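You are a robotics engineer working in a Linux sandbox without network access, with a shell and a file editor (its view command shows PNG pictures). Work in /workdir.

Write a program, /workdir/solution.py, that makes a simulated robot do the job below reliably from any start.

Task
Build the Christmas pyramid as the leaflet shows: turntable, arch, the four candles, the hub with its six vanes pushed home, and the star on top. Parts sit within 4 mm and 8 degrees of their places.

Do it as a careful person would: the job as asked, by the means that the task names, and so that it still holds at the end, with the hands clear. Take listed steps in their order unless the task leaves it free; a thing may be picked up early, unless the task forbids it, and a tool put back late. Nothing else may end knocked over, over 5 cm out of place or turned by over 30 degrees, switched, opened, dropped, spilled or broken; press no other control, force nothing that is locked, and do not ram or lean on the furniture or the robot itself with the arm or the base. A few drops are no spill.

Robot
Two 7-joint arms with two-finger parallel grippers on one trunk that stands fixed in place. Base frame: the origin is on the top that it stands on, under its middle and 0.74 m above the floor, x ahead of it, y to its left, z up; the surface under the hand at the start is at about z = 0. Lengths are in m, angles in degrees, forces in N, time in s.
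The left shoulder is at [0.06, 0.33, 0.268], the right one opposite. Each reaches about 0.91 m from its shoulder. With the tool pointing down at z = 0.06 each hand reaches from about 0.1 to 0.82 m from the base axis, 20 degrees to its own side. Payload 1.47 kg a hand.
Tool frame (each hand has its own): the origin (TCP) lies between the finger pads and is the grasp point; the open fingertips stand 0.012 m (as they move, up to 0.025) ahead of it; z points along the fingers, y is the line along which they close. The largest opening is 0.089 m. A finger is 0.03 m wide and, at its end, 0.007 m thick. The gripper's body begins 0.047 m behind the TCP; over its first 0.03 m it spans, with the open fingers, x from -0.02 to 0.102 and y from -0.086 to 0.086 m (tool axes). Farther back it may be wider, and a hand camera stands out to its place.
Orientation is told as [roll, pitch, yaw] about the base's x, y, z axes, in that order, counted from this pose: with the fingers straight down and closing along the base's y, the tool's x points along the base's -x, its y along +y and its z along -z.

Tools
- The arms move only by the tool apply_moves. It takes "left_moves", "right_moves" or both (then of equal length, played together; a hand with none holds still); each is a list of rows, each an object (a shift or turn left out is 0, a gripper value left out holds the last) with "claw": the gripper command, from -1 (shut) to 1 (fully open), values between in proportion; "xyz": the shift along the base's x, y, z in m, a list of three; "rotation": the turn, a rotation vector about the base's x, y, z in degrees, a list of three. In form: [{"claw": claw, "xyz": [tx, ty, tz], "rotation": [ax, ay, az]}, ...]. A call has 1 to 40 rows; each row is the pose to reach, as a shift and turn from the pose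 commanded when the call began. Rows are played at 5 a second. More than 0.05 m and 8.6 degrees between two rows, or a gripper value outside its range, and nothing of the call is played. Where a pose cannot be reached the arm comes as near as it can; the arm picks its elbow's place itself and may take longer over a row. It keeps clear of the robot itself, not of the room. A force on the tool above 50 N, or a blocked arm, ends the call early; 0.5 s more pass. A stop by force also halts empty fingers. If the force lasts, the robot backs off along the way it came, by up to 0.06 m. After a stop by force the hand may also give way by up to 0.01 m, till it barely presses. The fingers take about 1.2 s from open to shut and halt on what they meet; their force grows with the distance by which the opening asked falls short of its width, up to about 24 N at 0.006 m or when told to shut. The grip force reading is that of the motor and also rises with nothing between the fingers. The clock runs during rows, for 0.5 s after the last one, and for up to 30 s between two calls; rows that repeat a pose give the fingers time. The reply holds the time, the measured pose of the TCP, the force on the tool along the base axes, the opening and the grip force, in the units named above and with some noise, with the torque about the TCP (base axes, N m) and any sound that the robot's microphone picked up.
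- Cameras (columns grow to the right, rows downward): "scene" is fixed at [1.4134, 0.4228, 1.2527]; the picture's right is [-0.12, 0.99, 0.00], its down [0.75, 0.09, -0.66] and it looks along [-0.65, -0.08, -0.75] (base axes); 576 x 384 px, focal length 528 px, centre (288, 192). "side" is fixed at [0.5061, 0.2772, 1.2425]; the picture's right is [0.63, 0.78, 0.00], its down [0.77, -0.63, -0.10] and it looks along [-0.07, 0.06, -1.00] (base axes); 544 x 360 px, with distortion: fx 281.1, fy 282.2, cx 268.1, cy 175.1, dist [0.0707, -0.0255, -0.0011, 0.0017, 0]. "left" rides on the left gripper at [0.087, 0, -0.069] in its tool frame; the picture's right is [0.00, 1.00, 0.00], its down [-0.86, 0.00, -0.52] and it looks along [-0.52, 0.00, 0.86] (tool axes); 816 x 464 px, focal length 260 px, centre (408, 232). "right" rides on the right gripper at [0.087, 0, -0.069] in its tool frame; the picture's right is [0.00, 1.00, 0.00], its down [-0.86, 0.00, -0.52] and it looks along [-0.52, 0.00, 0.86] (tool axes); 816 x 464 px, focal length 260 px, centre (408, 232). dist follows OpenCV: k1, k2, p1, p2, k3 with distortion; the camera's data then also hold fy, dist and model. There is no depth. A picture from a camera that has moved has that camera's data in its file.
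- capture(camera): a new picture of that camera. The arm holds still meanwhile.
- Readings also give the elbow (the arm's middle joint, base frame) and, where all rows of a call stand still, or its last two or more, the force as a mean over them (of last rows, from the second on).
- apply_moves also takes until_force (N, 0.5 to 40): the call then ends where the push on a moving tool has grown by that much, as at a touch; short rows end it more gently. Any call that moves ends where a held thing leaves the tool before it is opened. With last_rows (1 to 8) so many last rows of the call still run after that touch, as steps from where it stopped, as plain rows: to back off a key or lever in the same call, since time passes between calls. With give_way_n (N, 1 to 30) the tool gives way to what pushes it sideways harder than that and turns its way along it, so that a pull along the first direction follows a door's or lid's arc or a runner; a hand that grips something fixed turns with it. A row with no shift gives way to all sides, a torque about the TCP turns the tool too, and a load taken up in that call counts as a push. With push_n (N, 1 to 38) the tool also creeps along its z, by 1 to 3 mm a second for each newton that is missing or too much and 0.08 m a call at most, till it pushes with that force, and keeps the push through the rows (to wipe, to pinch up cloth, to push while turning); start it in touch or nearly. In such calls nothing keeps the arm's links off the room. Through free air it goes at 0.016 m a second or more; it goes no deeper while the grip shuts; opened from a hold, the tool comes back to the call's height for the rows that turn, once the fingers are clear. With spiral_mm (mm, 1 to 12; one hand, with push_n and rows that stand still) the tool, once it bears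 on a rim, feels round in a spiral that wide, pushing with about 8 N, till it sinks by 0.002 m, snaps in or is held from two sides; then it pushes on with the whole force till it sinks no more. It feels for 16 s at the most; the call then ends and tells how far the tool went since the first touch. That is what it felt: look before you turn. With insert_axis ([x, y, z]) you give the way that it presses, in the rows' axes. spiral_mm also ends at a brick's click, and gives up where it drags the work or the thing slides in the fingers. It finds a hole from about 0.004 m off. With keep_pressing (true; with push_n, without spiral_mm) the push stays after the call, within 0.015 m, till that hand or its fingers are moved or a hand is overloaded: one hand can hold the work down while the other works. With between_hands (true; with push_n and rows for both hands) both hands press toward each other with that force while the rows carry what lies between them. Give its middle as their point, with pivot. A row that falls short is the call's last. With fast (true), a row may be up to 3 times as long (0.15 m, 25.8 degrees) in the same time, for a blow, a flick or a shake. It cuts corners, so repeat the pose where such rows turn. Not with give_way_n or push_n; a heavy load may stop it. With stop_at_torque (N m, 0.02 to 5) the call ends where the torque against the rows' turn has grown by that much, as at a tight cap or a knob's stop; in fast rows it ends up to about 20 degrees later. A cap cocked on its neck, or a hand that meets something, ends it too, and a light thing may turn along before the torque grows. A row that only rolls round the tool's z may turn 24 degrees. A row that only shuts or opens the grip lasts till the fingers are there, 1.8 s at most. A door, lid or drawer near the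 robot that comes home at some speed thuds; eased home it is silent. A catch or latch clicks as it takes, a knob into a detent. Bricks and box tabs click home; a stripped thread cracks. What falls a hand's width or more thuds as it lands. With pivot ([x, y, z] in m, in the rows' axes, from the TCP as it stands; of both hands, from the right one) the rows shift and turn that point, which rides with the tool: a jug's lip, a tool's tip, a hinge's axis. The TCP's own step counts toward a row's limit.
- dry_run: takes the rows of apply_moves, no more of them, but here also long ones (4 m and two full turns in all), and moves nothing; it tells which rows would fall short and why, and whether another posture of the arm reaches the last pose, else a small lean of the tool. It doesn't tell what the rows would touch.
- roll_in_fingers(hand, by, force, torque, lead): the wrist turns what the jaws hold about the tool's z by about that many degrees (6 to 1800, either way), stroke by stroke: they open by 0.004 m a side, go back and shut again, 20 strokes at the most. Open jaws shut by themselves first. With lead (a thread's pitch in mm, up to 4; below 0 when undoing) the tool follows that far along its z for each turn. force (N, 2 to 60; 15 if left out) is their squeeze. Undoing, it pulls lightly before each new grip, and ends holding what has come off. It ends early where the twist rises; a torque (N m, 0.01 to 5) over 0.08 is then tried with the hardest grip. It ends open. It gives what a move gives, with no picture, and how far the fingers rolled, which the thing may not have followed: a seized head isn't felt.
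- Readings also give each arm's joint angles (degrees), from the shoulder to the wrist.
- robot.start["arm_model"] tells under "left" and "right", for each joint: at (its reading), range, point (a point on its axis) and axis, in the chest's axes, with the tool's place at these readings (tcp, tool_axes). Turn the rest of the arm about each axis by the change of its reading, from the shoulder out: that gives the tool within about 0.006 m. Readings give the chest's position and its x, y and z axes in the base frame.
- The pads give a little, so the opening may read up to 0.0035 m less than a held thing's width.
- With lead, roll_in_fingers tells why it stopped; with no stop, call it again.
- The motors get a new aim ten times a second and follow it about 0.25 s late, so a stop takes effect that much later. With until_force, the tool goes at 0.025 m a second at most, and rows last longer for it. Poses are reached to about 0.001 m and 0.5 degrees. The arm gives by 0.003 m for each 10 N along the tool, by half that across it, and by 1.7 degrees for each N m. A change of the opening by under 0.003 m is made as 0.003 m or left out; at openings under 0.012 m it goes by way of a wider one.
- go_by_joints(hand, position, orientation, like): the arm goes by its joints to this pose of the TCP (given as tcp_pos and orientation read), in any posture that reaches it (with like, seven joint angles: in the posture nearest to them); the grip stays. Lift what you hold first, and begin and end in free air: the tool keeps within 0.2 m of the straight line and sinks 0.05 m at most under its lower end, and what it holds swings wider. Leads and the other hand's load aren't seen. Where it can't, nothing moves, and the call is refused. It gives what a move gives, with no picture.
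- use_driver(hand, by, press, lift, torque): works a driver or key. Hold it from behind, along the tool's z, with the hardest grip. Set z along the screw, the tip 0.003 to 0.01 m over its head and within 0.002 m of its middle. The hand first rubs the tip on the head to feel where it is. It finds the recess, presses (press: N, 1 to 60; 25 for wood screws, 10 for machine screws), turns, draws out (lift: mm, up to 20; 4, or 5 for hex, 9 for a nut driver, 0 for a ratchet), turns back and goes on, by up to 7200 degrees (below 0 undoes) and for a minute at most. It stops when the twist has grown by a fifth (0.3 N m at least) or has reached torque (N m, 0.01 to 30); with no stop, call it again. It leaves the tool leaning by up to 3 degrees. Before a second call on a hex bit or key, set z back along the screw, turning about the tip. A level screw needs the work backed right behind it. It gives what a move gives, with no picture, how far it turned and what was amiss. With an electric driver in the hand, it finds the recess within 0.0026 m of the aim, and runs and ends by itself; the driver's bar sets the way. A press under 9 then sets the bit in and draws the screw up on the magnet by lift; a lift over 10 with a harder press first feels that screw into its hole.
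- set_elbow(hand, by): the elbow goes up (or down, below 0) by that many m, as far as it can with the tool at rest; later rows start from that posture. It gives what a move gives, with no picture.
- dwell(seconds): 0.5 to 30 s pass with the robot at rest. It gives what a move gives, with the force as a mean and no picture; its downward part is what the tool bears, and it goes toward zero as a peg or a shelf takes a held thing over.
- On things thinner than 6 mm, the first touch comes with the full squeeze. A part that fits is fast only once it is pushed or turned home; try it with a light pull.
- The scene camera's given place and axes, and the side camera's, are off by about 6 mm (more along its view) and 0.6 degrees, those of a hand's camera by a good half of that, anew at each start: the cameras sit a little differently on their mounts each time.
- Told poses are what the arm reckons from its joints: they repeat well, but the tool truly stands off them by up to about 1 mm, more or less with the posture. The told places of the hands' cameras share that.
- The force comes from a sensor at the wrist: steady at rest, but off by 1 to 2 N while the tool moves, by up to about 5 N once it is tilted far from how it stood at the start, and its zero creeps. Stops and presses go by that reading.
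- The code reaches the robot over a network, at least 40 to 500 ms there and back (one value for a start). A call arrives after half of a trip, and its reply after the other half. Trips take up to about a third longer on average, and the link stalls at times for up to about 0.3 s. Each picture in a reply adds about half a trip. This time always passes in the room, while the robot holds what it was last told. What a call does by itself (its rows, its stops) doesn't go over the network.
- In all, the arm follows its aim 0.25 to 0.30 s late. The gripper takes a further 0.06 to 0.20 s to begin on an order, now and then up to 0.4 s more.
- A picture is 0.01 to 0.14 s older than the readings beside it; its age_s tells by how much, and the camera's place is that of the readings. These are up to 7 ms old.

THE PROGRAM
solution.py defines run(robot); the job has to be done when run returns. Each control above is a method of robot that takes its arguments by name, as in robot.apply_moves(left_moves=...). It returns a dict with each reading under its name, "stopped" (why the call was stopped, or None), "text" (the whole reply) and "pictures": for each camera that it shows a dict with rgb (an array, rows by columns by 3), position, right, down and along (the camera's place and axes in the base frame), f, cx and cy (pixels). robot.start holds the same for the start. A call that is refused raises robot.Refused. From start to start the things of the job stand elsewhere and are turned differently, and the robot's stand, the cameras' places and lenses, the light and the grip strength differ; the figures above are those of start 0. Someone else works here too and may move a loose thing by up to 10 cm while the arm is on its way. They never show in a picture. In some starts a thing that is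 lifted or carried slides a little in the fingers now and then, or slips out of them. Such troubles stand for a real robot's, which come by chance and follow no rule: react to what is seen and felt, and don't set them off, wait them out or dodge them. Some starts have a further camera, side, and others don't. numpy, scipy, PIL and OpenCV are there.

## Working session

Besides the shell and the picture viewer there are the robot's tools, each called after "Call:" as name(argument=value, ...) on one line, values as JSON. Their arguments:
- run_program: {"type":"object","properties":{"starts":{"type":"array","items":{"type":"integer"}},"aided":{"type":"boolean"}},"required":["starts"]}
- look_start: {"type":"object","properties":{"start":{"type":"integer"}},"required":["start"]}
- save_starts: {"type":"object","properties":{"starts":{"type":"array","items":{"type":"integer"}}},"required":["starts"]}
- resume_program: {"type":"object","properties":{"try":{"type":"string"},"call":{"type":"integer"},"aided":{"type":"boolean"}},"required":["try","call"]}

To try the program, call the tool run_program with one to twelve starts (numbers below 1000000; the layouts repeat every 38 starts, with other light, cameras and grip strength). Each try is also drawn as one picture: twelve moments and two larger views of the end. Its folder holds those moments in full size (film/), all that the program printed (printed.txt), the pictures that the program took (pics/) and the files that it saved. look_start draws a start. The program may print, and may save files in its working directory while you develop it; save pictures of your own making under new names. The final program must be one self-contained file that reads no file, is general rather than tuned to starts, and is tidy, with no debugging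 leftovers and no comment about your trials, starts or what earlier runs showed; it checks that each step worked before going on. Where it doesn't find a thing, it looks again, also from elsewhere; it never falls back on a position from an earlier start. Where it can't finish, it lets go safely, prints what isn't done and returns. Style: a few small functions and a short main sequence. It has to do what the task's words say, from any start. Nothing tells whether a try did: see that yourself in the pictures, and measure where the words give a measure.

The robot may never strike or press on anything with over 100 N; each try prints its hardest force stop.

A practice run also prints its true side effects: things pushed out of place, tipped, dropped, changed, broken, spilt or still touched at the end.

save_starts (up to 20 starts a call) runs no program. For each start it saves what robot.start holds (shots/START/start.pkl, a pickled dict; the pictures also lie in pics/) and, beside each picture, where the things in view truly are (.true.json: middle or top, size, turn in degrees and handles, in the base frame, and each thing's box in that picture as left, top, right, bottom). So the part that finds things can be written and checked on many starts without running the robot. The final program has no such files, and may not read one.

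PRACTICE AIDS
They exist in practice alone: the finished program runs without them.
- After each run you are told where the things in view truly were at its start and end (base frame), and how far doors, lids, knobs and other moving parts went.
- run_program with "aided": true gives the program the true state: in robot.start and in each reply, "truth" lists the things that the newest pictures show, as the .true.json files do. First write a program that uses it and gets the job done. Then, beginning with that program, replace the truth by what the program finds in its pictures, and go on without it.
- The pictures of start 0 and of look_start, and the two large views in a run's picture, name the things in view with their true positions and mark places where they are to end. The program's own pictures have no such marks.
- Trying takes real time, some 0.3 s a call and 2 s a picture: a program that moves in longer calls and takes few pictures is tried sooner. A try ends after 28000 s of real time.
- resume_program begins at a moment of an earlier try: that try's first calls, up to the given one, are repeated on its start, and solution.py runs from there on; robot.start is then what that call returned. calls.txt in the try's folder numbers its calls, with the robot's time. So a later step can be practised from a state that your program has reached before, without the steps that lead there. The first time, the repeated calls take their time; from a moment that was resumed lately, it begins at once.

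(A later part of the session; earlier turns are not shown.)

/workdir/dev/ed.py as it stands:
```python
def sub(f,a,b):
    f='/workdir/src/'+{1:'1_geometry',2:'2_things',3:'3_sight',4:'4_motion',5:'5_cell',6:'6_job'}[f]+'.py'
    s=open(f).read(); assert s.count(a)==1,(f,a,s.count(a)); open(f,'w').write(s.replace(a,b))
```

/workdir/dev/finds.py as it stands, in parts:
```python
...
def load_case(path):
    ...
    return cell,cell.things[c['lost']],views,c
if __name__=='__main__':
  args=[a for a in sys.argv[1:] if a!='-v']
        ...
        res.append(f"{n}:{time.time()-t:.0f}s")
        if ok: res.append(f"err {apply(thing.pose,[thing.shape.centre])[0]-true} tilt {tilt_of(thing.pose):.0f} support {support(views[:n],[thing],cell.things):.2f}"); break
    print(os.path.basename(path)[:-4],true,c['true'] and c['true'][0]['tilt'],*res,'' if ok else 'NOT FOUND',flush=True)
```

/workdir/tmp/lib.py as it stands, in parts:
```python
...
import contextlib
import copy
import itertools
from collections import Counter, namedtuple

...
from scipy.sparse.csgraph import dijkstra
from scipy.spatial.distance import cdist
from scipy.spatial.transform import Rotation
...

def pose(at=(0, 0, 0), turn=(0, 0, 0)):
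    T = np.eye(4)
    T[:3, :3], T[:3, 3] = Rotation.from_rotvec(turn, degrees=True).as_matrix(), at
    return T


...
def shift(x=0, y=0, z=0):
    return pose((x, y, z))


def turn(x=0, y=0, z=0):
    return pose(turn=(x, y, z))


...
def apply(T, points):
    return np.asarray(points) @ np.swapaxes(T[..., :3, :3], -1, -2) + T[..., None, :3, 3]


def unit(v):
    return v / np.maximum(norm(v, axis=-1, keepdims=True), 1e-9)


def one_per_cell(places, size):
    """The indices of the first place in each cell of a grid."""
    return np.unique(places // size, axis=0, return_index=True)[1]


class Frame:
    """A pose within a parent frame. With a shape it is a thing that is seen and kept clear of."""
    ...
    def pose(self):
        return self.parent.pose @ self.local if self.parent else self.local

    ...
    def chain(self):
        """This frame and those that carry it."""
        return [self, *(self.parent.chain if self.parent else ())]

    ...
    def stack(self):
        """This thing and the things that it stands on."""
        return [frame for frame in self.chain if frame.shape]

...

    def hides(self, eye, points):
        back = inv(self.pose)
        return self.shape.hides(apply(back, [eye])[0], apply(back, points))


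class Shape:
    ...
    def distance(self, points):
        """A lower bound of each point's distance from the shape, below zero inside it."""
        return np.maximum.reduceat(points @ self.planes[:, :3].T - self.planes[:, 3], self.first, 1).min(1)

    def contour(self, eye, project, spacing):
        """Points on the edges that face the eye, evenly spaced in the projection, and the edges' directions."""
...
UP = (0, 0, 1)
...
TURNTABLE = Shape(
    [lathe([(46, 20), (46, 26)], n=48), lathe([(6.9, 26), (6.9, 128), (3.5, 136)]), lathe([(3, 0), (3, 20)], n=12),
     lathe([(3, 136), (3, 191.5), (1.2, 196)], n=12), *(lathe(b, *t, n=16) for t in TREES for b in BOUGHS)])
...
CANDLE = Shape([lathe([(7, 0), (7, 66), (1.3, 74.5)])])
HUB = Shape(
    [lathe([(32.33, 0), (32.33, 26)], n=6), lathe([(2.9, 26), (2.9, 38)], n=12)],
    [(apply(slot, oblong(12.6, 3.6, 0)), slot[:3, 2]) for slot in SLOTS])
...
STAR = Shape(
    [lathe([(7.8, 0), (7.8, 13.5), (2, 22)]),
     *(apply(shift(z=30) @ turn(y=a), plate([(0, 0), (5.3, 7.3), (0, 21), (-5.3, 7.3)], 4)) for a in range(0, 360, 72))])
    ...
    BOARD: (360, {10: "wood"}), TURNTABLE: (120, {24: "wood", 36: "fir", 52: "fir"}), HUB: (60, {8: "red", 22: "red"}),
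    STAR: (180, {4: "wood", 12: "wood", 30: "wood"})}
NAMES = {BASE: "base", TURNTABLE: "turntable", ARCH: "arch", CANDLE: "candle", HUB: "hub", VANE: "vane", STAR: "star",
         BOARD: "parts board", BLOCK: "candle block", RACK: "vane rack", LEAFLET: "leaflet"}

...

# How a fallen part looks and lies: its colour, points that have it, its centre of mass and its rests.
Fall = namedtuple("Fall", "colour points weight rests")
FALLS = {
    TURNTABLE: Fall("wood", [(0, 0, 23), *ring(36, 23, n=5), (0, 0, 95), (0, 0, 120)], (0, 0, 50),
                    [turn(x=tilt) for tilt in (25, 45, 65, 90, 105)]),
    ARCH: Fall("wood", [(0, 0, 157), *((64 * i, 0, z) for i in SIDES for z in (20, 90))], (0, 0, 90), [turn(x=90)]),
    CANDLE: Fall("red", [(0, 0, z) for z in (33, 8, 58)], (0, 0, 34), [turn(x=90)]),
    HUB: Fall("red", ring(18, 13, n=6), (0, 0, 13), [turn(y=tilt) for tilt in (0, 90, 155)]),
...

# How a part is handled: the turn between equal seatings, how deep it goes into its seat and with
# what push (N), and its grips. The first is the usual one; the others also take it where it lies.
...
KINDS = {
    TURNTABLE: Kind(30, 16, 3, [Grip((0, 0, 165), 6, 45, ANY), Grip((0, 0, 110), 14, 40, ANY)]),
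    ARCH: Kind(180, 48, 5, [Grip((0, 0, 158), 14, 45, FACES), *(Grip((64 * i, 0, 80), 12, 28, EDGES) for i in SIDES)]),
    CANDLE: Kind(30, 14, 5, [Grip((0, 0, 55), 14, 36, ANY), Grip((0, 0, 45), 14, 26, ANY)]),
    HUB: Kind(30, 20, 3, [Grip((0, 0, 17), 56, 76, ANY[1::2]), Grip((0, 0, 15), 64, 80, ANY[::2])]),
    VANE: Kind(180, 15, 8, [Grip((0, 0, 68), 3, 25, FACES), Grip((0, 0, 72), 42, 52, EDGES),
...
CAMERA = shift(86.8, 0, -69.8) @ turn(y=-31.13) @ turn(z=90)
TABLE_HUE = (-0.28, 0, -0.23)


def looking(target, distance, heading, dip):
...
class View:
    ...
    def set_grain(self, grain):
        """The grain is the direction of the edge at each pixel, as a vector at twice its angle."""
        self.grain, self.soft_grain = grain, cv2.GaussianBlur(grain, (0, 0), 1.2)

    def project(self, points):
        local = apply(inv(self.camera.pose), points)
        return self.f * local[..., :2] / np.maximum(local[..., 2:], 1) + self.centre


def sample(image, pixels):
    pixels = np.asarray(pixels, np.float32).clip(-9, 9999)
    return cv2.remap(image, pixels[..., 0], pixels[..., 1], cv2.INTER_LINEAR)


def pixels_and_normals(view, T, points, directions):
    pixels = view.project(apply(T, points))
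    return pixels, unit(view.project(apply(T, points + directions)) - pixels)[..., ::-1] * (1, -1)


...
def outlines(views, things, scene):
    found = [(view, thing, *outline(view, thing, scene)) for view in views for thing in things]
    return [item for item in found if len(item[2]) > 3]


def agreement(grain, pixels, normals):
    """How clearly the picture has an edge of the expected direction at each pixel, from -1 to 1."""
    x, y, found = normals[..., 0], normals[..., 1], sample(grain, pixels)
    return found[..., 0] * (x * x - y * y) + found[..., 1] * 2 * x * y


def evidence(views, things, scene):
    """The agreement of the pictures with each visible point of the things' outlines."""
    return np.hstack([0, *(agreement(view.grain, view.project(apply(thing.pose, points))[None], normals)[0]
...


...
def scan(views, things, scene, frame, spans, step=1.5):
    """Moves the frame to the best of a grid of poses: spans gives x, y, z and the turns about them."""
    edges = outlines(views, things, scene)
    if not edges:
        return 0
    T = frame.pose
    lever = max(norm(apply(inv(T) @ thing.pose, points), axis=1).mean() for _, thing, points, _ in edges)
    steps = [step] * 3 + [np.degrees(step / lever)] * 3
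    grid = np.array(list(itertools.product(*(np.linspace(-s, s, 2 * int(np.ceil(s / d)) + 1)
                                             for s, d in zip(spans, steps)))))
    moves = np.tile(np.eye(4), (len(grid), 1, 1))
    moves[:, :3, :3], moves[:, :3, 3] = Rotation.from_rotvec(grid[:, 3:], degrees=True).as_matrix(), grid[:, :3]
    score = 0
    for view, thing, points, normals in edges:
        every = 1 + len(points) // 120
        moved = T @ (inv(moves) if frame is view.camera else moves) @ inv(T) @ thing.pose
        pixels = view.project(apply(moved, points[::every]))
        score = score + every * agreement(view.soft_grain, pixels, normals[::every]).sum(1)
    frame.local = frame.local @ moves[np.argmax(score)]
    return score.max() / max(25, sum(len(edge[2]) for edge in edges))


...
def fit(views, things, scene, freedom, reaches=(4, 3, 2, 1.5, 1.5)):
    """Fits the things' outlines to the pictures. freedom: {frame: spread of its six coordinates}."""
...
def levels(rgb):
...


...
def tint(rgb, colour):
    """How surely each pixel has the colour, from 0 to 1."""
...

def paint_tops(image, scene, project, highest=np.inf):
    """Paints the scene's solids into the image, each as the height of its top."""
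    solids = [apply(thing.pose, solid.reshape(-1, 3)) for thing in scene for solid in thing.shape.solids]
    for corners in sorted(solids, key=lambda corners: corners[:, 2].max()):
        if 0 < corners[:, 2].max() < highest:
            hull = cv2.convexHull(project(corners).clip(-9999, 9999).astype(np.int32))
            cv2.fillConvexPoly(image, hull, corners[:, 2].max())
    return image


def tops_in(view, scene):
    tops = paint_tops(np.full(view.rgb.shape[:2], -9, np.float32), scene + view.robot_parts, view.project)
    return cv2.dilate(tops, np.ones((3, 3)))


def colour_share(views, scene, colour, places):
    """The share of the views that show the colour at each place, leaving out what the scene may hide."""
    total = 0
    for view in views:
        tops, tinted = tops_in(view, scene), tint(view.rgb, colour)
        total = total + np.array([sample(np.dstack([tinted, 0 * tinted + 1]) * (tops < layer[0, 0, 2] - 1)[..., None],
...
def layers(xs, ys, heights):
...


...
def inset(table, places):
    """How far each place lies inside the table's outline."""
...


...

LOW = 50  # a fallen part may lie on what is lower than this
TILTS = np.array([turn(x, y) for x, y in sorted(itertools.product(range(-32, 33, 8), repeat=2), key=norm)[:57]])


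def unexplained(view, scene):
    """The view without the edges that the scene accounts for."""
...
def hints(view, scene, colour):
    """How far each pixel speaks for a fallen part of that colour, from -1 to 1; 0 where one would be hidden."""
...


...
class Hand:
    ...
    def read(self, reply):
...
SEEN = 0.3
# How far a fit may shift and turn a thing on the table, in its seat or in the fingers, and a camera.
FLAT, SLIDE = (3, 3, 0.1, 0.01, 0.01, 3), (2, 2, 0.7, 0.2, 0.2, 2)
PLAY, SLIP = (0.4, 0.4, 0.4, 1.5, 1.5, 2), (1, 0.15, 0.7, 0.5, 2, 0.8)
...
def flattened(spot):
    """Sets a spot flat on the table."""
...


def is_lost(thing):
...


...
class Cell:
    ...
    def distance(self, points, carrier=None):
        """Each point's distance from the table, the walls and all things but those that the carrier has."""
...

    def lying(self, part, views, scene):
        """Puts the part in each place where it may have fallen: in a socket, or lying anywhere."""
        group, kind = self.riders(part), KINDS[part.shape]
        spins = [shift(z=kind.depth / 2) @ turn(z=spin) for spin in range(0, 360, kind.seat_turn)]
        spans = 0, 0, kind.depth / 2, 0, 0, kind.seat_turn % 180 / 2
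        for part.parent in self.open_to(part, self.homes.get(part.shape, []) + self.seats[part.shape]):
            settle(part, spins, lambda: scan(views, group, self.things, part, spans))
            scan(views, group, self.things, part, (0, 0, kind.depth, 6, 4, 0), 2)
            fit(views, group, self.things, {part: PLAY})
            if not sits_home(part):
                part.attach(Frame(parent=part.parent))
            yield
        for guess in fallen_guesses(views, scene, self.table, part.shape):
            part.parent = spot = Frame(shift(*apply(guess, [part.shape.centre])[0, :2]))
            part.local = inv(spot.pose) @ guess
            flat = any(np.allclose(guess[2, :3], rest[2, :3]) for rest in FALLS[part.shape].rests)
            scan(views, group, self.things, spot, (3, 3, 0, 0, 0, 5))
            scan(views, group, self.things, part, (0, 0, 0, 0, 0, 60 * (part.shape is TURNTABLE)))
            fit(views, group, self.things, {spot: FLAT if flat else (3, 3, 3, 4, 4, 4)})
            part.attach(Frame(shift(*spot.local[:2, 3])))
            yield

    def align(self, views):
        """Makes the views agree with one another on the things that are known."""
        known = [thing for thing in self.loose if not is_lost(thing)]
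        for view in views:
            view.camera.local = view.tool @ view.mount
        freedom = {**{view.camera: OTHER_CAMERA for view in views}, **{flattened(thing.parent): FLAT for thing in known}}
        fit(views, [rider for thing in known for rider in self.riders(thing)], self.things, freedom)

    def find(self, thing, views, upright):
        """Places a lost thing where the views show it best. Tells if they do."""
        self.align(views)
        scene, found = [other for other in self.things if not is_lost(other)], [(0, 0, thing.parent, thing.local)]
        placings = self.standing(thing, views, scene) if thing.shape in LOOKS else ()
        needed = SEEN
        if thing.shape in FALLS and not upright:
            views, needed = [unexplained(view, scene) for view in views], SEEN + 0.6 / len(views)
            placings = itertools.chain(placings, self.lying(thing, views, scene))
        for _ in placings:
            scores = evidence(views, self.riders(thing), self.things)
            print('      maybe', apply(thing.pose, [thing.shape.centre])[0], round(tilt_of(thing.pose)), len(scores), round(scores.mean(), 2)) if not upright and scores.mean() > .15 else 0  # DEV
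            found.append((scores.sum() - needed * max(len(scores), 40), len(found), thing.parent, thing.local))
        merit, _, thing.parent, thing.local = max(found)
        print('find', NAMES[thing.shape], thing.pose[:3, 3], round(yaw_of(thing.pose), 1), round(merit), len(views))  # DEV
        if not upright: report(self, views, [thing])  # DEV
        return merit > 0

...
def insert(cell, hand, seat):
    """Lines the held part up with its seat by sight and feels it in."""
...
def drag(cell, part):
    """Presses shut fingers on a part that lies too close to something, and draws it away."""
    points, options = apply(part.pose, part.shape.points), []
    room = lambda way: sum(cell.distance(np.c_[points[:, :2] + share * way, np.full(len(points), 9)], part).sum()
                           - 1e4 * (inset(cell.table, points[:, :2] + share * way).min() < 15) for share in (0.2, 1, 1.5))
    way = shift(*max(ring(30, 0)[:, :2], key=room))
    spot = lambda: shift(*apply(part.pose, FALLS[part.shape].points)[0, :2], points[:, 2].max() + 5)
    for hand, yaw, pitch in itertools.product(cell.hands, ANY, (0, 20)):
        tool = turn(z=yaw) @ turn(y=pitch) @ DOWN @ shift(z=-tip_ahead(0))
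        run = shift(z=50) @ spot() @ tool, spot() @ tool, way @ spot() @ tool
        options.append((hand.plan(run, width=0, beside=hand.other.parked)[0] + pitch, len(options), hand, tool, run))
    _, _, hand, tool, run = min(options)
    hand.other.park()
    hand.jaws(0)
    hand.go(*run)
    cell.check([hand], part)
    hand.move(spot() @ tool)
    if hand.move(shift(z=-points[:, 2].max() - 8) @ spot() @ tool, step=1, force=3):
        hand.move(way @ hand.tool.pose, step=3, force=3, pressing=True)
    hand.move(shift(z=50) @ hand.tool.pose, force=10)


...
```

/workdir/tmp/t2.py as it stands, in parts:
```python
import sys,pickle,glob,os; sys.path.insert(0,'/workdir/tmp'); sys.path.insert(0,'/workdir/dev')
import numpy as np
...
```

View /workdir/tmp/a.png

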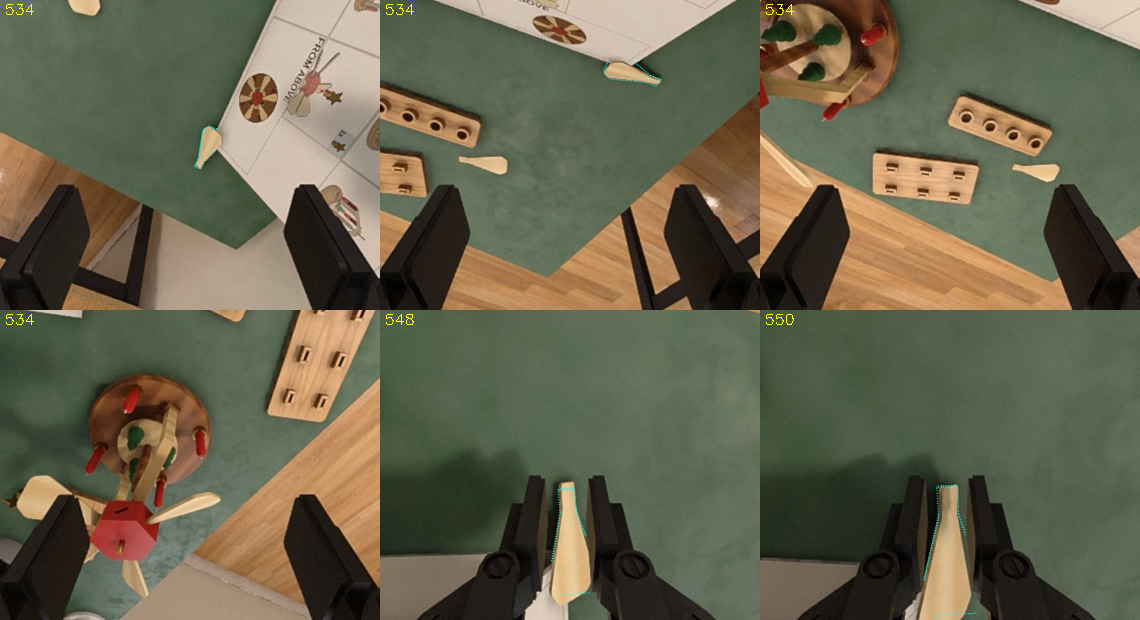

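```bash
cd /workdir; export OMP_NUM_THREADS=1; cat > tmp/gen.py <<'E'
import sys; sys.path.insert(0,'/workdir/dev')
from finds import *
import functools
rng=np.random.default_rng(0)
AROUND=unit(np.array([p for p in itertools.product((-2,-1,0,1,2),repeat=3) if max(map(abs,p))==2],float)+0.01)
def poses_of(at,turns):
    T=np.tile(np.eye(4),(len(at),1,1)); T[:,:3,:3],T[:,:3,3]=Rotation.from_rotvec(turns,degrees=True).as_matrix(),at; return T
@functools.cache
def contours(shape,M=32):
    out=[]
    for d in AROUND:
        p,t=shape.contour(shape.centre+400*d,lambda p:np.cross(p,d),2)
        k=np.linspace(0,len(p)-1,M).astype(int); out.append((p[k],t[k]))
    return np.array(out).transpose(1,0,2,3)
@functools.cache
def body(shape,P=16):
    p=shape.centre+rng.uniform(-shape.radius,shape.radius,(200000,3)); p=p[shape.distance(p)<-1]
    if shape is TURNTABLE: p=p[(norm(p[:,:2],axis=1)<7)|(p[:,2]<26)]
    return p[:P]
def tumbled(views,scene,table,shape,W=float(os.environ.get('W',0.5)),N=int(os.environ.get('N',10)),verbose=False):
    fall=FALLS[shape]; images=[hints(v,scene,fall.colour) for v in views]
    votes=lambda points: sum(sample(image,view.project(points)) for image,view in zip(images,views))
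    def likeness(poses):
        score=W*votes(apply(poses,body(shape))).mean(1)
        for view in views:
            eye=((view.camera.pose[:3,3]-poses[:,:3,3])[:,None]@poses[:,:3,:3])[:,0]
            pts,dirs=contours(shape)[:,(eye@AROUND.T).argmax(1)]
            score+=agreement(view.soft_grain,*pixels_and_normals(view,poses,pts,dirs)).mean(1)
        low=apply(poses,shape.points[::max(1,len(shape.points)//60)])[...,2].min(1)
        return score-0.05*np.maximum(-low-2,0)-0.05*np.maximum(low-LOW,0)
    grid=layers(*(np.arange(c.min(),c.max(),5) for c in table.T),np.arange(3,2*shape.radius+20,8))
    tally=(np.array([votes(layer) for layer in grid])*(inset(table,grid[0])>10)).ravel().clip(0)**2
    if not tally.any(): return []
    pool=[]
    for _ in range(N):
        at=grid.reshape(-1,3)[rng.choice(len(tally),30000,p=tally/tally.sum())]+rng.normal(0,2,(30000,3))
        poses=poses_of(at,Rotation.random(30000,random_state=rng).as_rotvec(degrees=True))
        poses[:,:3,3]-=(poses[:,:3,:3]@body(shape)[rng.integers(16,size=30000),:,None])[...,0]
        pool.append(poses[np.argsort(-votes(apply(poses,body(shape))).mean(1))[:30000//N]])
    poses=np.vstack(pool); C=shift(*shape.centre)
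    for spread in np.geomspace(6,0.7,14):
        score=likeness(poses); poses=poses[np.argsort(-score)]
        best=poses[np.sort(one_per_cell(np.c_[(poses@C)[:,:3,3],30*poses[:,:3,2],15*np.abs(poses[:,:3,1])],10))[:int(250*spread)]]
        moves=rng.normal(0,spread,(8*len(best),6))*rng.uniform(0.2,1,(8*len(best),1))
        poses=np.vstack([best,best.repeat(8,0)@C@poses_of(moves[:,:3],moves[:,3:]*(120/shape.radius))@inv(C)])
    return list(best[np.sort(one_per_cell(np.c_[(best@C)[:,:3,3],30*best[:,:3,2]],16))[:8]])
if __name__=='__main__':
  for path in sys.argv[1:]:
    cell,thing,views,c=load_case(path); true=np.array(c['true'][0]['centre'])*1000 if c['true'] else np.zeros(3)
    if thing.shape not in FALLS or c['upright']: continue
    views=views[:4]; cell.align(views); scene=[o for o in cell.things if not is_lost(o)]; views=[unexplained(v,scene) for v in views]
    out=[]
    for name,gen in (('old',fallen_guesses),('new',tumbled)):
        if name=='old' and os.environ.get('OLD','1')=='0': continue
        t=time.time(); G=gen(views,scene,cell.table,thing.shape); t=time.time()-t; res=[(-99,0,np.eye(4),0)]
        for i,g in enumerate(G):
            thing.parent=spot=Frame(shift(*apply(g,[thing.shape.centre])[0])); thing.local=inv(spot.pose)@g
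            scan(views,[thing],cell.things,spot,(3,3,0,0,0,5)); scan(views,[thing],cell.things,thing,(0,0,0,0,0,60*(thing.shape is TURNTABLE)))
            fit(views,[thing],cell.things,{spot:(3,3,3,4,4,4)})
            s=evidence(views,[thing],cell.things); res.append((s.sum()-.45*max(len(s),40),i,thing.pose,s.mean()))
        m,i,T,s=max(res); out.append(f"{name} {t:.0f}s merit {m:.0f} #{i} sup {s:.2f} err {norm(apply(T,[thing.shape.centre])[0]-true):.0f} up {T[2,:3]}")
    print(os.path.basename(path)[:-4],*out,sep=' | ',flush=True)
E
python tmp/gen.py cases/036* cases/030* 2>&1 | cut -c1-200; cat tmp/c1.txt tmp/c2.txt
```

```text
036_start1002_09_vane | old 14s merit -49 #2 sup 0.23 err 184 up [0.5 0.8 0.1] | new 7s merit 47 #6 sup 0.61 err 244 up [0.8 0.6 0.1]
036_start1002_10_vane | old 12s merit -50 #4 sup 0.23 err 175 up [0.5 0.8 0.1] | new 4s merit 12 #0 sup 0.49 err 172 up [-0.9  0.3  0.1]
036_start1003_09_turntable | old 55s merit -99 #0 sup 0.00 err 170 up [0. 0. 1.] | new 7s merit 220 #1 sup 0.65 err 1 up [-0. -0.  1.]
036_start1003_10_arch | old 6s merit -99 #0 sup 0.00 err 198 up [0. 0. 1.] | new 6s merit -29 #4 sup 0.42 err 288 up [0.9 0.5 0.1]
030_start236_09_turntable | old 45s merit -99 #0 sup 0.00 err 139 up [0. 0. 1.] | new 9s merit -99 #0 sup 0.00 err 139 up [0. 0. 1.]
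030_start237_09_turntable | old 51s merit 59 #1 sup 0.52 err 0 up [-0.2  1.  -0.2] | new 5s merit 153 #4 sup 0.63 err 0 up [ 0.4  0.9 -0.2]
030_start238_09_turntable | old 45s merit -92 #2 sup 0.34 err 0 up [-0.   1.  -0.2] | new 5s merit -99 #0 sup 0.00 err 235 up [0. 0. 1.]
030_start239_09_turntable | old 42s merit 150 #2 sup 0.57 err 2 up [ 0. -0.  1.] | new 7s merit -99 #0 sup 0.00 err 514 up [0. 0. 1.]
030_start239_10_arch | old 10s merit 271 #0 sup 0.80 err 1 up [ 0.1  1.  -0.1] | new 6s merit 58 #0 sup 0.50 err 385 up [-0.9  0.3  0. ]
030_start239_11_candle | old 1s merit -66 #4 sup -0.00 err 589 up [0.  0.8 0.6] | new 6s merit -37 #5 sup 0.07 err 573 up [ 0.2 -0.2  0.9]
```

```bash
cd /workdir; export OMP_NUM_THREADS=1; cat > tmp/hv.py <<'E'
import sys; sys.path.insert(0,'/workdir/tmp')
from gen import *
rows=[]
for path in sys.argv[1:]:
    cell,thing,views,c=load_case(path); views=views[:4]; cell.align(views); scene=[o for o in cell.things if not is_lost(o)]
    u=[unexplained(v,scene) for v in views]
    rows.append(np.hstack([np.dstack([(hints(v,scene,FALLS[thing.shape].colour)+1)*100,(hints(v,scene,FALLS[thing.shape].colour)+1)*100,norm(v.grain,axis=2)*255])[40:420,170:650] for v in u]))
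cv2.imwrite('/workdir/tmp/a.png',cv2.resize(np.vstack(rows).clip(0,255).astype(np.uint8),None,fx=.8,fy=.8,interpolation=cv2.INTER_AREA))
E
python tmp/hv.py cases/036_start1002_09* cases/036_start1002_10* cases/036_start1003_10*; ls cases | grep -c 036
```

```text
12
```

View /workdir/tmp/a.png

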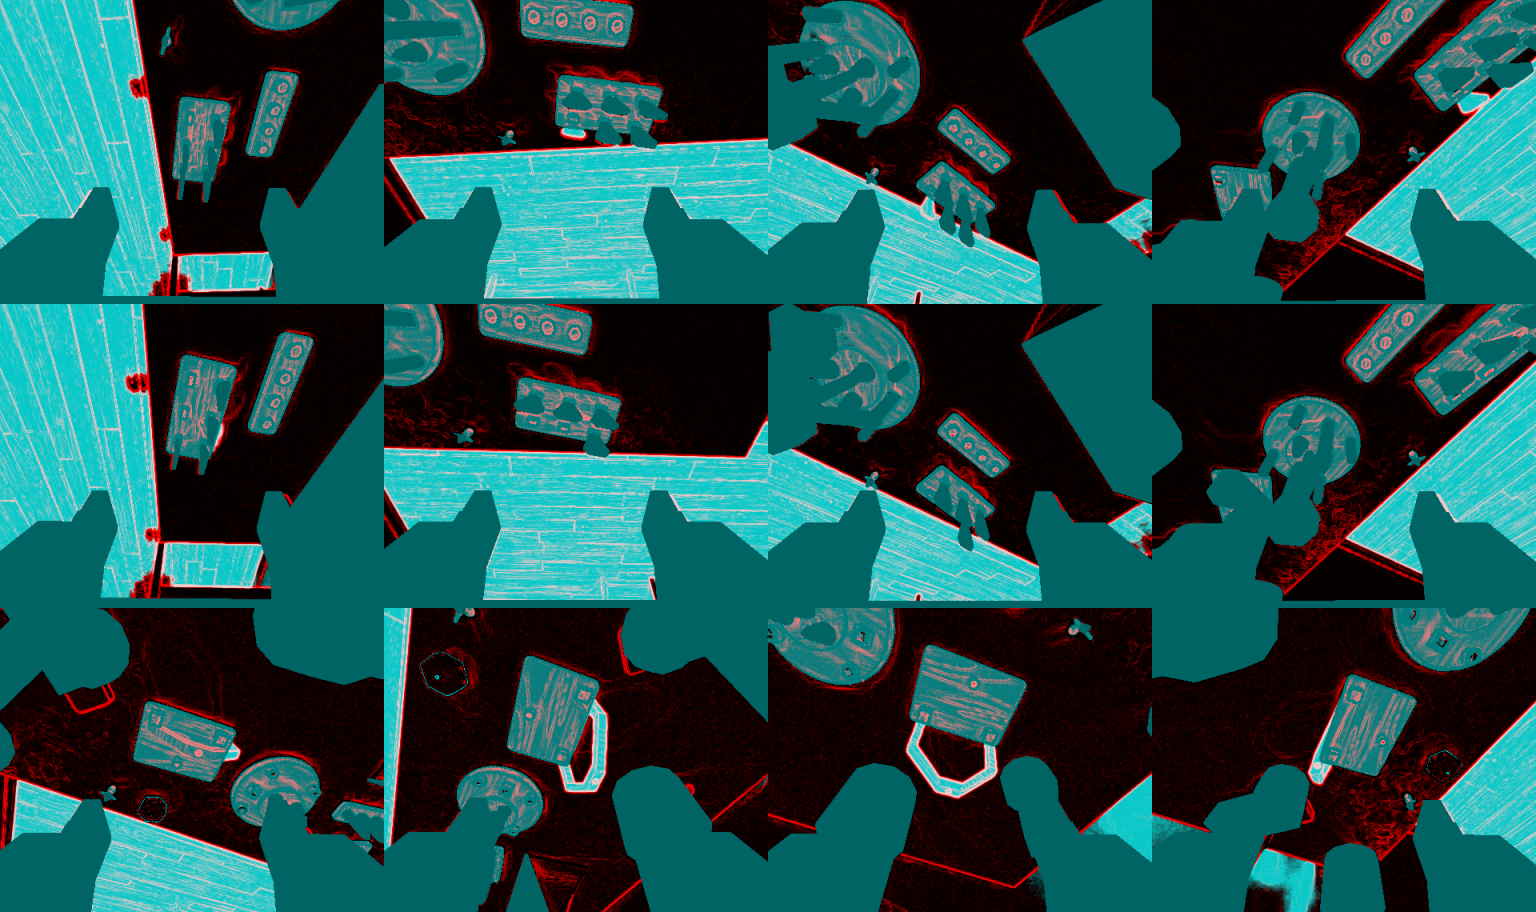

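```bash
cd /workdir; export OMP_NUM_THREADS=1; python - <<'E'
s=open('tmp/gen.py').read()
s=s.replace("    fall=FALLS[shape]; images=[hints(v,scene,fall.colour) for v in views]\n","""    fall=FALLS[shape]; images=[hints(v,scene,fall.colour) for v in views]; views=[copy.copy(v) for v in views]
    for i,v in enumerate(views):
        m=on_table(v,table); images[i]*=m; v.set_grain(v.grain*m[...,None])
""")
s=s.replace("def tumbled(","""def on_table(view,table):
    cam=view.camera.pose; y,x=np.indices(view.rgb.shape[:2]); rays=np.dstack([(x-view.centre[0])/view.f,(y-view.centre[1])/view.f,np.ones(x.shape)])@cam[:3,:3].T
    return np.float32(inset(table,cam[:3,3]-rays*cam[2,3]/np.minimum(rays[...,2:],-1e-3))>6)
def tumbled(""")
open('tmp/gen.py','w').write(s)
E
OLD=0 timeout 560 python tmp/gen.py cases/036* cases/030* cases/029* 2>&1 | cut -c1-200; cat tmp/c1.txt tmp/c2.txt
```

```text
036_start1000_09_vane | new 6s merit 158 #7 sup 0.92 err 2 up [-0. -1.  0.]
036_start1000_10_vane | new 5s merit 150 #3 sup 0.89 err 1 up [ 0.  1. -0.]
036_start1000_11_vane | new 7s merit 111 #4 sup 0.90 err 1 up [-0. -1. -0.]
036_start1000_12_vane | new 6s merit 13 #4 sup 0.51 err 13 up [-0.2  0.3  0.9]
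036_start1000_13_vane | new 7s merit 60 #3 sup 0.91 err 3 up [-0.  1. -0.]
036_start1000_14_vane | new 7s merit 105 #7 sup 0.91 err 2 up [-0.1  1.  -0. ]
036_start1002_09_vane | new 7s merit 0 #1 sup 0.45 err 11 up [-0.1  0.2  1. ]
036_start1002_10_vane | new 7s merit -69 #2 sup 0.20 err 113 up [1.  0.2 0.2]
036_start1003_09_turntable | new 9s merit 219 #5 sup 0.65 err 1 up [-0. -0.  1.]
036_start1003_10_arch | new 8s merit 210 #1 sup 0.68 err 1 up [0.  0.2 1. ]
036_start1006_09_turntable | new 6s merit 237 #2 sup 0.63 err 1 up [-0.9 -0.3 -0.3]
036_start1009_09_turntable | new 8s merit 117 #0 sup 0.55 err 1 up [-0. -0.  1.]
036_start1009_10_arch | new 6s merit 172 #2 sup 0.59 err 1 up [-0.9  0.  -0.4]
030_start236_09_turntable | new 5s merit 0 #1 sup 0.45 err 14 up [1.  0.1 0. ]
030_start237_09_turntable | new 5s merit 152 #3 sup 0.63 err 0 up [ 0.4  0.9 -0.2]
030_start238_09_turntable | new 6s merit 55 #0 sup 0.52 err 0 up [ 1.   0.  -0.2]
030_start239_09_turntable | new 7s merit 221 #6 sup 0.63 err 0 up [-0.  0.  1.]
030_start239_10_arch | new 6s merit 270 #3 sup 0.80 err 1 up [-0.1 -1.  -0.1]
030_start239_11_candle | new 7s merit -37 #0 sup 0.09 err 572 up [-0.2  0.3  0.9]
029_start233_09_vane | new 5s merit 137 #5 sup 0.91 err 1 up [-0.  1.  0.]
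029_start233_10_vane | new 5s merit 84 #4 sup 0.72 err 1 up [-0.5 -0.9  0.1]
029_start233_11_vane | new 5s merit 106 #1 sup 0.77 err 1 up [0. 1. 0.]
029_start233_12_vane | new 6s merit -31 #2 sup 0.34 err 197 up [-1.   0.1 -0. ]
029_start234_09_vane | new 4s merit 41 #5 sup 0.63 err 1 up [ 0.  0. -1.]
029_start235_09_vane | new 5s merit 146 #0 sup 0.92 err 2 up [-0. -1.  0.]
029_start235_10_vane | new 4s merit 137 #5 sup 0.86 err 1 up [0. 1. 0.]
029_start235_11_vane | new 7s merit 98 #2 sup 0.74 err 1 up [ 0.3 -0.9 -0.2]
029_start235_12_vane | new 5s merit 132 #0 sup 0.85 err 1 up [0. 1. 0.]
```

```bash
cd /workdir; export OMP_NUM_THREADS=1; cp -r src tmp/src_v6; python - <<'E'
import sys; sys.path.insert(0,'dev')
from ed import sub
s=open('src/3_sight.py').read()
i=s.index("\n\n\n\nLOW = 50")
s=s[:i]+'''


def on_table(view, table):
    """Which pixels look at the table rather than past it."""
    pixels = (np.dstack(np.indices(view.size)).transpose(1, 0, 2) - view.centre) / view.f
    eye, rays = view.camera.pose[:3, 3], np.insert(pixels, 2, 1, 2) @ view.camera.pose[:3, :3].T
    return inset(table, eye - rays * eye[2] / rays[..., 2:]) > 6


def unexplained(view, scene, table, shape):
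    """The view without what the scene and the floor account for. Its hints speak for or against the shape's colour."""
    free = on_table(view, table) & (tops_in(view, scene) <= LOW)
    alike = tops_in(view, [thing for thing in scene if (thing.shape in RED) == (shape in RED)]) > 0
    known = np.uint8(~free)
    for _, thing, points, _ in outlines([view], scene, scene):
        for pixel in view.project(apply(thing.pose, points)).round().astype(int):
            cv2.circle(known, pixel, 2, 1, -1)
    view = copy.copy(view)
    view.set_grain(view.grain * (known == 0)[..., None])
    view.hints = np.float32(free * (np.where(alike, 1.25, 2) * tint(view.rgb, "red" if shape in RED else "wood") - 1))
    return view


def votes(views, points):
    return sum(sample(view.hints, view.project(points)) for view in views)


def likeness(views, shape, poses):
    """How well the shape's colour and edges show at each pose, less a cost for sinking in or hovering."""
    lowest = apply(poses, shape.points[::1 + len(shape.points) // 60])[..., 2].min(1)
    score = 0.5 * votes(views, apply(poses, shape.inner)).mean(1) - 0.05 * np.abs(lowest - lowest.clip(-2, LOW))
    for view in views:
        side = (apply(inv(poses), view.camera.pose[None, :3, 3])[:, 0] @ AROUND.T).argmax(1)
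        score += agreement(view.soft_grain, *pixels_and_normals(view, poses, *shape.contours[:, side])).mean(1)
    return score


def distinct(poses, size):
    """The first of the poses in each cell of a grid over places and turns."""
    return poses[np.sort(one_per_cell(np.c_[poses[:, :3, 3], 30 * poses[:, :3, 2], 15 * abs(poses[:, :3, 1])], size))]


def fallen_guesses(views, table, shape):
    """Likely poses of a fallen part: random ones where its colour shows, bred to fit the views ever better."""
    grid = layers(*(np.arange(c.min(), c.max(), 5) for c in table.T), np.arange(3, 2 * shape.radius + 20, 8))
    odds = np.ravel([votes(views, layer).clip(0) ** 2 + 1e-6 for layer in grid])
    poses = []
    for anchor in shape.inner:
        places = RANDOM.choice(grid.reshape(-1, 3), 30000, p=odds / odds.sum())
        drawn = pose(places, Rotation.random(len(places), RANDOM).as_rotvec(degrees=True)) @ shift(*-anchor)
        poses += list(drawn[votes(views, apply(drawn, shape.inner)).mean(1).argsort()[-2000:]])
    poses, centre = np.array(poses), shift(*shape.centre)
    for spread in np.geomspace(6, 0.7, 16):
        best = distinct(poses[np.argsort(-likeness(views, shape, poses))] @ centre, 10)[:int(300 * spread)]
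        moves = RANDOM.normal(0, spread, (8 * len(best), 6)) * RANDOM.uniform(0.2, 1, (8 * len(best), 1))
        poses = np.vstack([best, best.repeat(8, 0) @ pose(moves[:, :3], moves[:, 3:] * 120 / shape.radius)]) @ inv(centre)
    return distinct(best, 16)[:8] @ inv(centre)


def rested(T, shape):
    """The pose with the lowest face of the shape's hull set flat on the nearest of the levels."""
    faces, centre = ConvexHull(apply(T, shape.points)).equations[:, :3], shift(*apply(T, [shape.centre])[0])
    T = centre @ turn(*np.degrees(np.cross(UP, faces[faces[:, 2].argmin()]))) @ inv(centre) @ T
    return shift(z=min(np.subtract(LEVELS, apply(T, shape.points)[:, 2].min()), key=abs)) @ T

'''
s=s.replace('TABLE_HUE = (-0.28, 0, -0.23)\n','TABLE_HUE = (-0.28, 0, -0.23)\nLEVELS, LOW = (0, 12, 20), 50  # a fallen part lies flat at one of the levels, or askew on what is low\n')
open('src/3_sight.py','w').write(s)
sub(3,'''    moves = np.tile(np.eye(4), (len(grid), 1, 1))
    moves[:, :3, :3], moves[:, :3, 3] = Rotation.from_rotvec(grid[:, 3:], degrees=True).as_matrix(), grid[:, :3]
    score = 0
''','''    moves, score = pose(grid[:, :3], grid[:, 3:]), 0
''')
sub(3,'''def paint_tops(image, scene, project, highest=np.inf):
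    """Paints the scene's solids into the image, each as the height of its top."""
    solids = [apply(thing.pose, solid.reshape(-1, 3)) for thing in scene for solid in thing.shape.solids]
    for corners in sorted(solids, key=lambda corners: corners[:, 2].max()):
        if 0 < corners[:, 2].max() < highest:
            hull = cv2.convexHull(project(corners).clip(-9999, 9999).astype(np.int32))
            cv2.fillConvexPoly(image, hull, corners[:, 2].max())
    return image


def tops_in(view, scene):
    tops = paint_tops(np.full(view.rgb.shape[:2], -9, np.float32), scene + view.robot_parts, view.project)
    return cv2.dilate(tops, np.ones((3, 3)))
''','''def tops_in(view, scene):
    """An image in which each solid of the scene is painted as the height of its top."""
    tops = np.full(view.rgb.shape[:2], -9, np.float32)
    solids = [apply(each.pose, solid.reshape(-1, 3)) for each in scene + view.robot_parts for solid in each.shape.solids]
    for corners in sorted(solids, key=lambda corners: corners[:, 2].max()):
        if corners[:, 2].max() > 0:
            hull = cv2.convexHull(view.project(corners).clip(-9999, 9999).astype(np.int32))
            cv2.fillConvexPoly(tops, hull, corners[:, 2].max())
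    return cv2.dilate(tops, np.ones((3, 3)))
''')
sub(1,'''def pose(at=(0, 0, 0), turn=(0, 0, 0)):
    T = np.eye(4)
    T[:3, :3], T[:3, 3] = Rotation''','''RANDOM = np.random.default_rng(0)
AROUND = Rotation.random(120, RANDOM).apply((0, 0, 1))


def pose(at=(0, 0, 0), turn=(0, 0, 0)):
    T = np.tile(np.eye(4), (*np.shape(at)[:-1], 1, 1))
    T[..., :3, :3], T[..., :3, 3] = Rotation''')
sub(1,'import copy\n','import copy\nimport functools\n')
sub(1,'from scipy.spatial.distance','from scipy.spatial import ConvexHull\nfrom scipy.spatial.distance')
sub(1,'''    def hides(self, eye, points):
        """Which of''','''    @functools.cached_property
    def contours(self):
        """Equally many contour points, and their directions, as seen from each side AROUND."""
        found = [np.array(self.contour(self.centre + 400 * side, lambda p: np.cross(p, side), 2)) for side in AROUND]
        return np.stack([each[:, np.linspace(0, each.shape[1] - 1, 32, dtype=int)] for each in found], 1)

    @functools.cached_property
    def inner(self):
        """Some points within the shape."""
        points = self.centre + self.radius * RANDOM.uniform(-1, 1, (20000, 3))
        return points[self.distance(points) < -1][:16]

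    def hides(self, eye, points):
        """Which of''')
s=open('src/2_things.py').read()
i,j=s.index("# How a fallen part looks"),s.index("# How a part is handled")
s=s[:i]+s[j:]
s=s.replace('''    STAR: (180, {4: "wood", 12: "wood", 30: "wood"})}
''','''    STAR: (180, {4: "wood", 12: "wood", 30: "wood"})}
RED = (CANDLE, HUB)
''')
open('src/2_things.py','w').write(s)
s=open('src/5_cell.py').read()
i,j=s.index("        for guess in fallen_guesses("),s.index("    def align(")
s=s[:i]+'''        for guess in fallen_guesses(views, self.table, part.shape):
            part.parent = spot = Frame(shift(*apply(guess, [part.shape.centre])[0]))
            part.local = inv(spot.pose) @ guess
            fit(views, group, self.things, {spot: TUMBLE})
            free, askew = evidence(views, group, self.things).sum(), part.pose
            part.local = inv(flattened(spot).pose) @ rested(askew, part.shape)
            fit(views, group, self.things, {spot: FLAT})
            if evidence(views, group, self.things).sum() < 0.9 * free:
                part.local = inv(spot.pose) @ askew
            yield

'''+s[j:]
open('src/5_cell.py','w').write(s)
sub(5,"def lying(self, part, views, scene):","def lying(self, part, views):")
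sub(5,'''        if thing.shape in FALLS and not upright:
            views, needed = [unexplained(view, scene) for view in views], SEEN + 0.6 / len(views)
            placings = itertools.chain(placings, self.lying(thing, views, scene))''','''        if thing.shape in KINDS and not upright:
            views, needed = [unexplained(view, scene, self.table, thing.shape) for view in views], SEEN + 0.6 / len(views)
            placings = itertools.chain(placings, self.lying(thing, views))''')
sub(5,"FLAT, SLIDE = (3, 3, 0.1, 0.01, 0.01, 3), (2, 2, 0.7, 0.2, 0.2, 2)","FLAT, SLIDE, TUMBLE = (3, 3, 0.1, 0.01, 0.01, 3), (2, 2, 0.7, 0.2, 0.2, 2), (3, 3, 3, 4, 4, 4)")
sub(6,"spot = lambda: shift(*apply(part.pose, FALLS[part.shape].points)[0, :2], points[:, 2].max() + 5)","middle = min(part.shape.inner, key=lambda point: norm(point - part.shape.inner.mean(0)))\n    spot = lambda: shift(*apply(part.pose, [middle])[0, :2], points[:, 2].max() + 5)")
E
cat src/[1-6]*.py > tmp/lib.py; grep -n "FALLS\|paint_tops\|TILTS" tmp/lib.py; ls cases | wc -l; pgrep -f cases.py; sed -i 's/tilt {tilt_of(thing.pose):.0f} support/tilt {tilt_of(thing.pose):.0f} low {apply(thing.pose,thing.shape.points)[:,2].min():.1f} {"socket" if thing.holder else ""} support/' dev/finds.py; timeout 500 python dev/finds.py cases/036_start100[2369]* 2>&1 | cut -c1-200
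```

```text
44
10702
10704
036_start1002_09_vane [678. 295.  55.] 90 4:11s NOT FOUND
036_start1002_10_vane [714. 373.  54.] 75 4:13s 8:22s err [-178.7   34.2  -52.5] tilt 90 low -0.0  support 0.61 
036_start1003_09_turntable [100. 138.  98.] 0 4:15s err [-0.  -0.6  0. ] tilt 0 low 0.0  support 0.67 
036_start1003_10_arch [162. 113.  93.] 12 4:11s err [0.4 0.2 1.1] tilt 12 low 12.3  support 0.78 
036_start1006_09_turntable [317. 147.  26.] 104 4:16s err [ 0.3 -0.4  0.4] tilt 105 low -0.0  support 0.69 
036_start1006_10_arch [172.  68.  94.] 0 4:8s err [-0.1  0.5  0.7] tilt 0 low 12.6 socket support 0.69 
036_start1006_11_candle [530. 313.  37.] 0 4:11s err [ 0.4 -0.5  0.3] tilt 0 low 0.0  support 0.80 
036_start1009_09_turntable [221. 109. 110.] 0 4:16s err [ 0.6 -0.6 -0. ] tilt 0 low 12.0  support 0.67 
036_start1009_10_arch [274. 203.  79.] 116 4:13s err [ 0.6 -1.   1. ] tilt 116 low 6.4  support 0.79 
```

```bash
cd /workdir; export OMP_NUM_THREADS=1; cat > tmp/show.py <<'E'
import sys; sys.path.insert(0,'/workdir/dev')
from finds import *
cell,thing,views,c=load_case(sys.argv[1]); views=views[:int(sys.argv[2])]; ok=cell.find(thing,views,c['upright'])
ims=[]; centre=apply(thing.pose,[thing.shape.centre]) if ok else np.array([c['true'][0]['centre']])*1000
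for v in views:
    im=cv2.resize(np.asarray(v.picture['rgb']),None,fx=2,fy=2,interpolation=cv2.INTER_CUBIC)
    for _,t,p,n in outlines([v],[thing],cell.things):
        for q in (v.project(apply(t.pose,p))+.5)*2-.5: cv2.circle(im,(int(q[0]*16),int(q[1]*16)),8,(0,255,255),-1,cv2.LINE_AA,4)
    q=v.project(centre)[0]*2; ims.append(cv2.getRectSubPix(im,(320,320),tuple(np.clip(q,0,2000).astype(float))))
while len(ims)%4: ims.append(ims[0]*0)
cv2.imwrite('/workdir/tmp/a.png',np.vstack([np.hstack(ims[i:i+4]) for i in range(0,len(ims),4)])[...,::-1])
E
python tmp/show.py cases/036_start1002_10* 8
```

```text
      maybe [572.4 395.2  13.5] 90 428 0.19
      maybe [571.4 394.6  13.5] 90 426 0.2
      maybe [571.8 394.9  13.5] 90 427 0.19
      maybe [535.1 407.1   1.5] 90 189 0.44
find vane [562.4 440.4   1.5] -39.4 12 8
```

View /workdir/tmp/a.png

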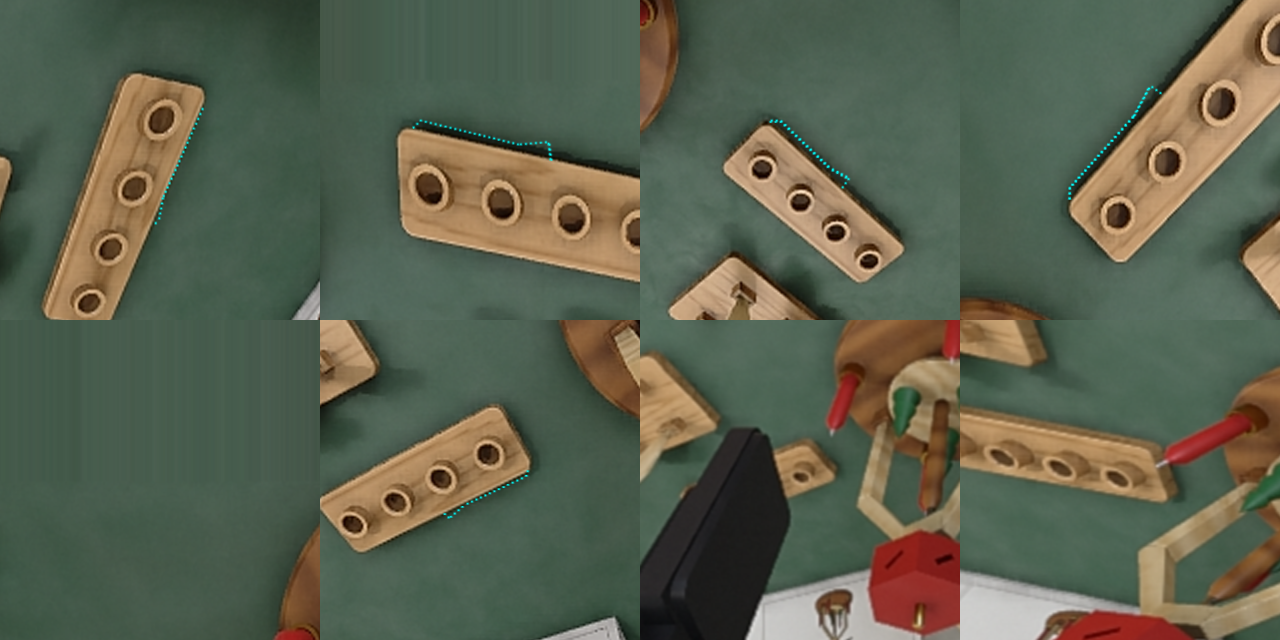

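```bash
cd /workdir; export OMP_NUM_THREADS=1; python - <<'E'
import sys; sys.path.insert(0,'dev')
from ed import sub
sub(3,'''    free = on_table(view, table) & (tops_in(view, scene) <= LOW)
    alike = tops_in(view, [thing for thing in scene if (thing.shape in RED) == (shape in RED)]) > 0
    known = np.uint8(~free)
''','''    known = np.uint8(tops_in(view, scene) > LOW)
    free = on_table(view, table) & (known == 0)
    alike = tops_in(view, [thing for thing in scene if (thing.shape in RED) == (shape in RED)]) > 0
''')
sub(3,'''(known == 0)[..., None])
''','''(known == 0)[..., None])
    view.soft_grain *= free[..., None]
''')
sub(5,'''                part.local = inv(spot.pose) @ askew
            yield
''','''                part.local = inv(spot.pose) @ askew
            if np.median(self.distance(apply(part.pose, part.shape.inner), part)) > 0:
                yield
''')
E
cat src/[1-6]*.py > tmp/lib.py; pgrep -f cases.py; ls cases | wc -l; timeout 570 python dev/finds.py cases/036_start1002* cases/029* cases/030* 2>&1 | cut -c1-200
```

```text
53
036_start1002_09_vane [678. 295.  55.] 90 4:7s err [ 1.1  0.  -0. ] tilt 0 low 12.0  support 0.67 
036_start1002_10_vane [714. 373.  54.] 75 4:6s 8:12s 12:18s 16:24s NOT FOUND
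029_start233_09_vane [337. 501.   2.] 180 4:6s err [ 0.8  0.1 -0.5] tilt 90 low -0.0  support 0.91 
029_start233_10_vane [444. 362.   8.] 28 4:6s err [0.6 0.2 0.2] tilt 85 low 0.3  support 0.87 
029_start233_11_vane [411. 296.  22.] 0 4:6s err [1.2 0.1 0.1] tilt 91 low 20.0  support 0.91 
029_start233_12_vane [555. 299.  55.] 84 4:6s 8:11s err [ 0.4 -1.2 -0.1] tilt 6 low 11.9 socket support 0.65 
029_start234_09_vane [440. 458.  43.] 87 4:6s err [ 0.2 -0.6 -1.2] tilt 178 low -1.3  support 0.79 
029_start235_09_vane [490. 489.   2.] 0 4:6s err [-1.8  0.  -0.5] tilt 90 low -0.0  support 0.91 
029_start235_10_vane [525. 362.   2.] 0 4:6s err [-0.6  0.3 -0.4] tilt 90 low -0.0  support 0.90 
029_start235_11_vane [385. 234.  37.] 26 4:6s err [-0.6 -0.2 -1. ] tilt 103 low 20.5  support 0.86 
029_start235_12_vane [382. 222.  22.] 0 4:6s err [ 0.1 -0.6 -0.5] tilt 90 low 20.0  support 0.90 
030_start236_08_star [392.  64.  26.] 0 9:5s err [-0.2 -0.3 -0.4] tilt 0 low 0.1  support 0.56 
030_start236_09_turntable [127. -24.  47.] 89 4:10s 8:17s 12:23s err [ 1.2 -0.9 -1. ] tilt 90 low 0.1  support 0.49 
030_start237_09_turntable [148. 219.  26.] 104 4:9s err [0.4 0.1 0.3] tilt 105 low -0.0  support 0.65 
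030_start238_09_turntable [ 67. 213.  26.] 104 4:9s err [ 0.3 -0.5  0.3] tilt 105 low -0.0  support 0.59 
030_start239_09_turntable [487. 164.  98.] 0 4:8s err [ 0.3 -0.2 -0. ] tilt 0 low -0.0  support 0.67 
030_start239_10_arch [194.  16.  14.] 94 4:6s err [-1.   0.4 -0.9] tilt 94 low -0.6  support 0.84 
030_start239_11_candle [690. 464.   7.] 90 4:6s 8:11s 12:16s err [ 1.  -3.3 -0.1] tilt 90 low 0.0  support 0.86 
```

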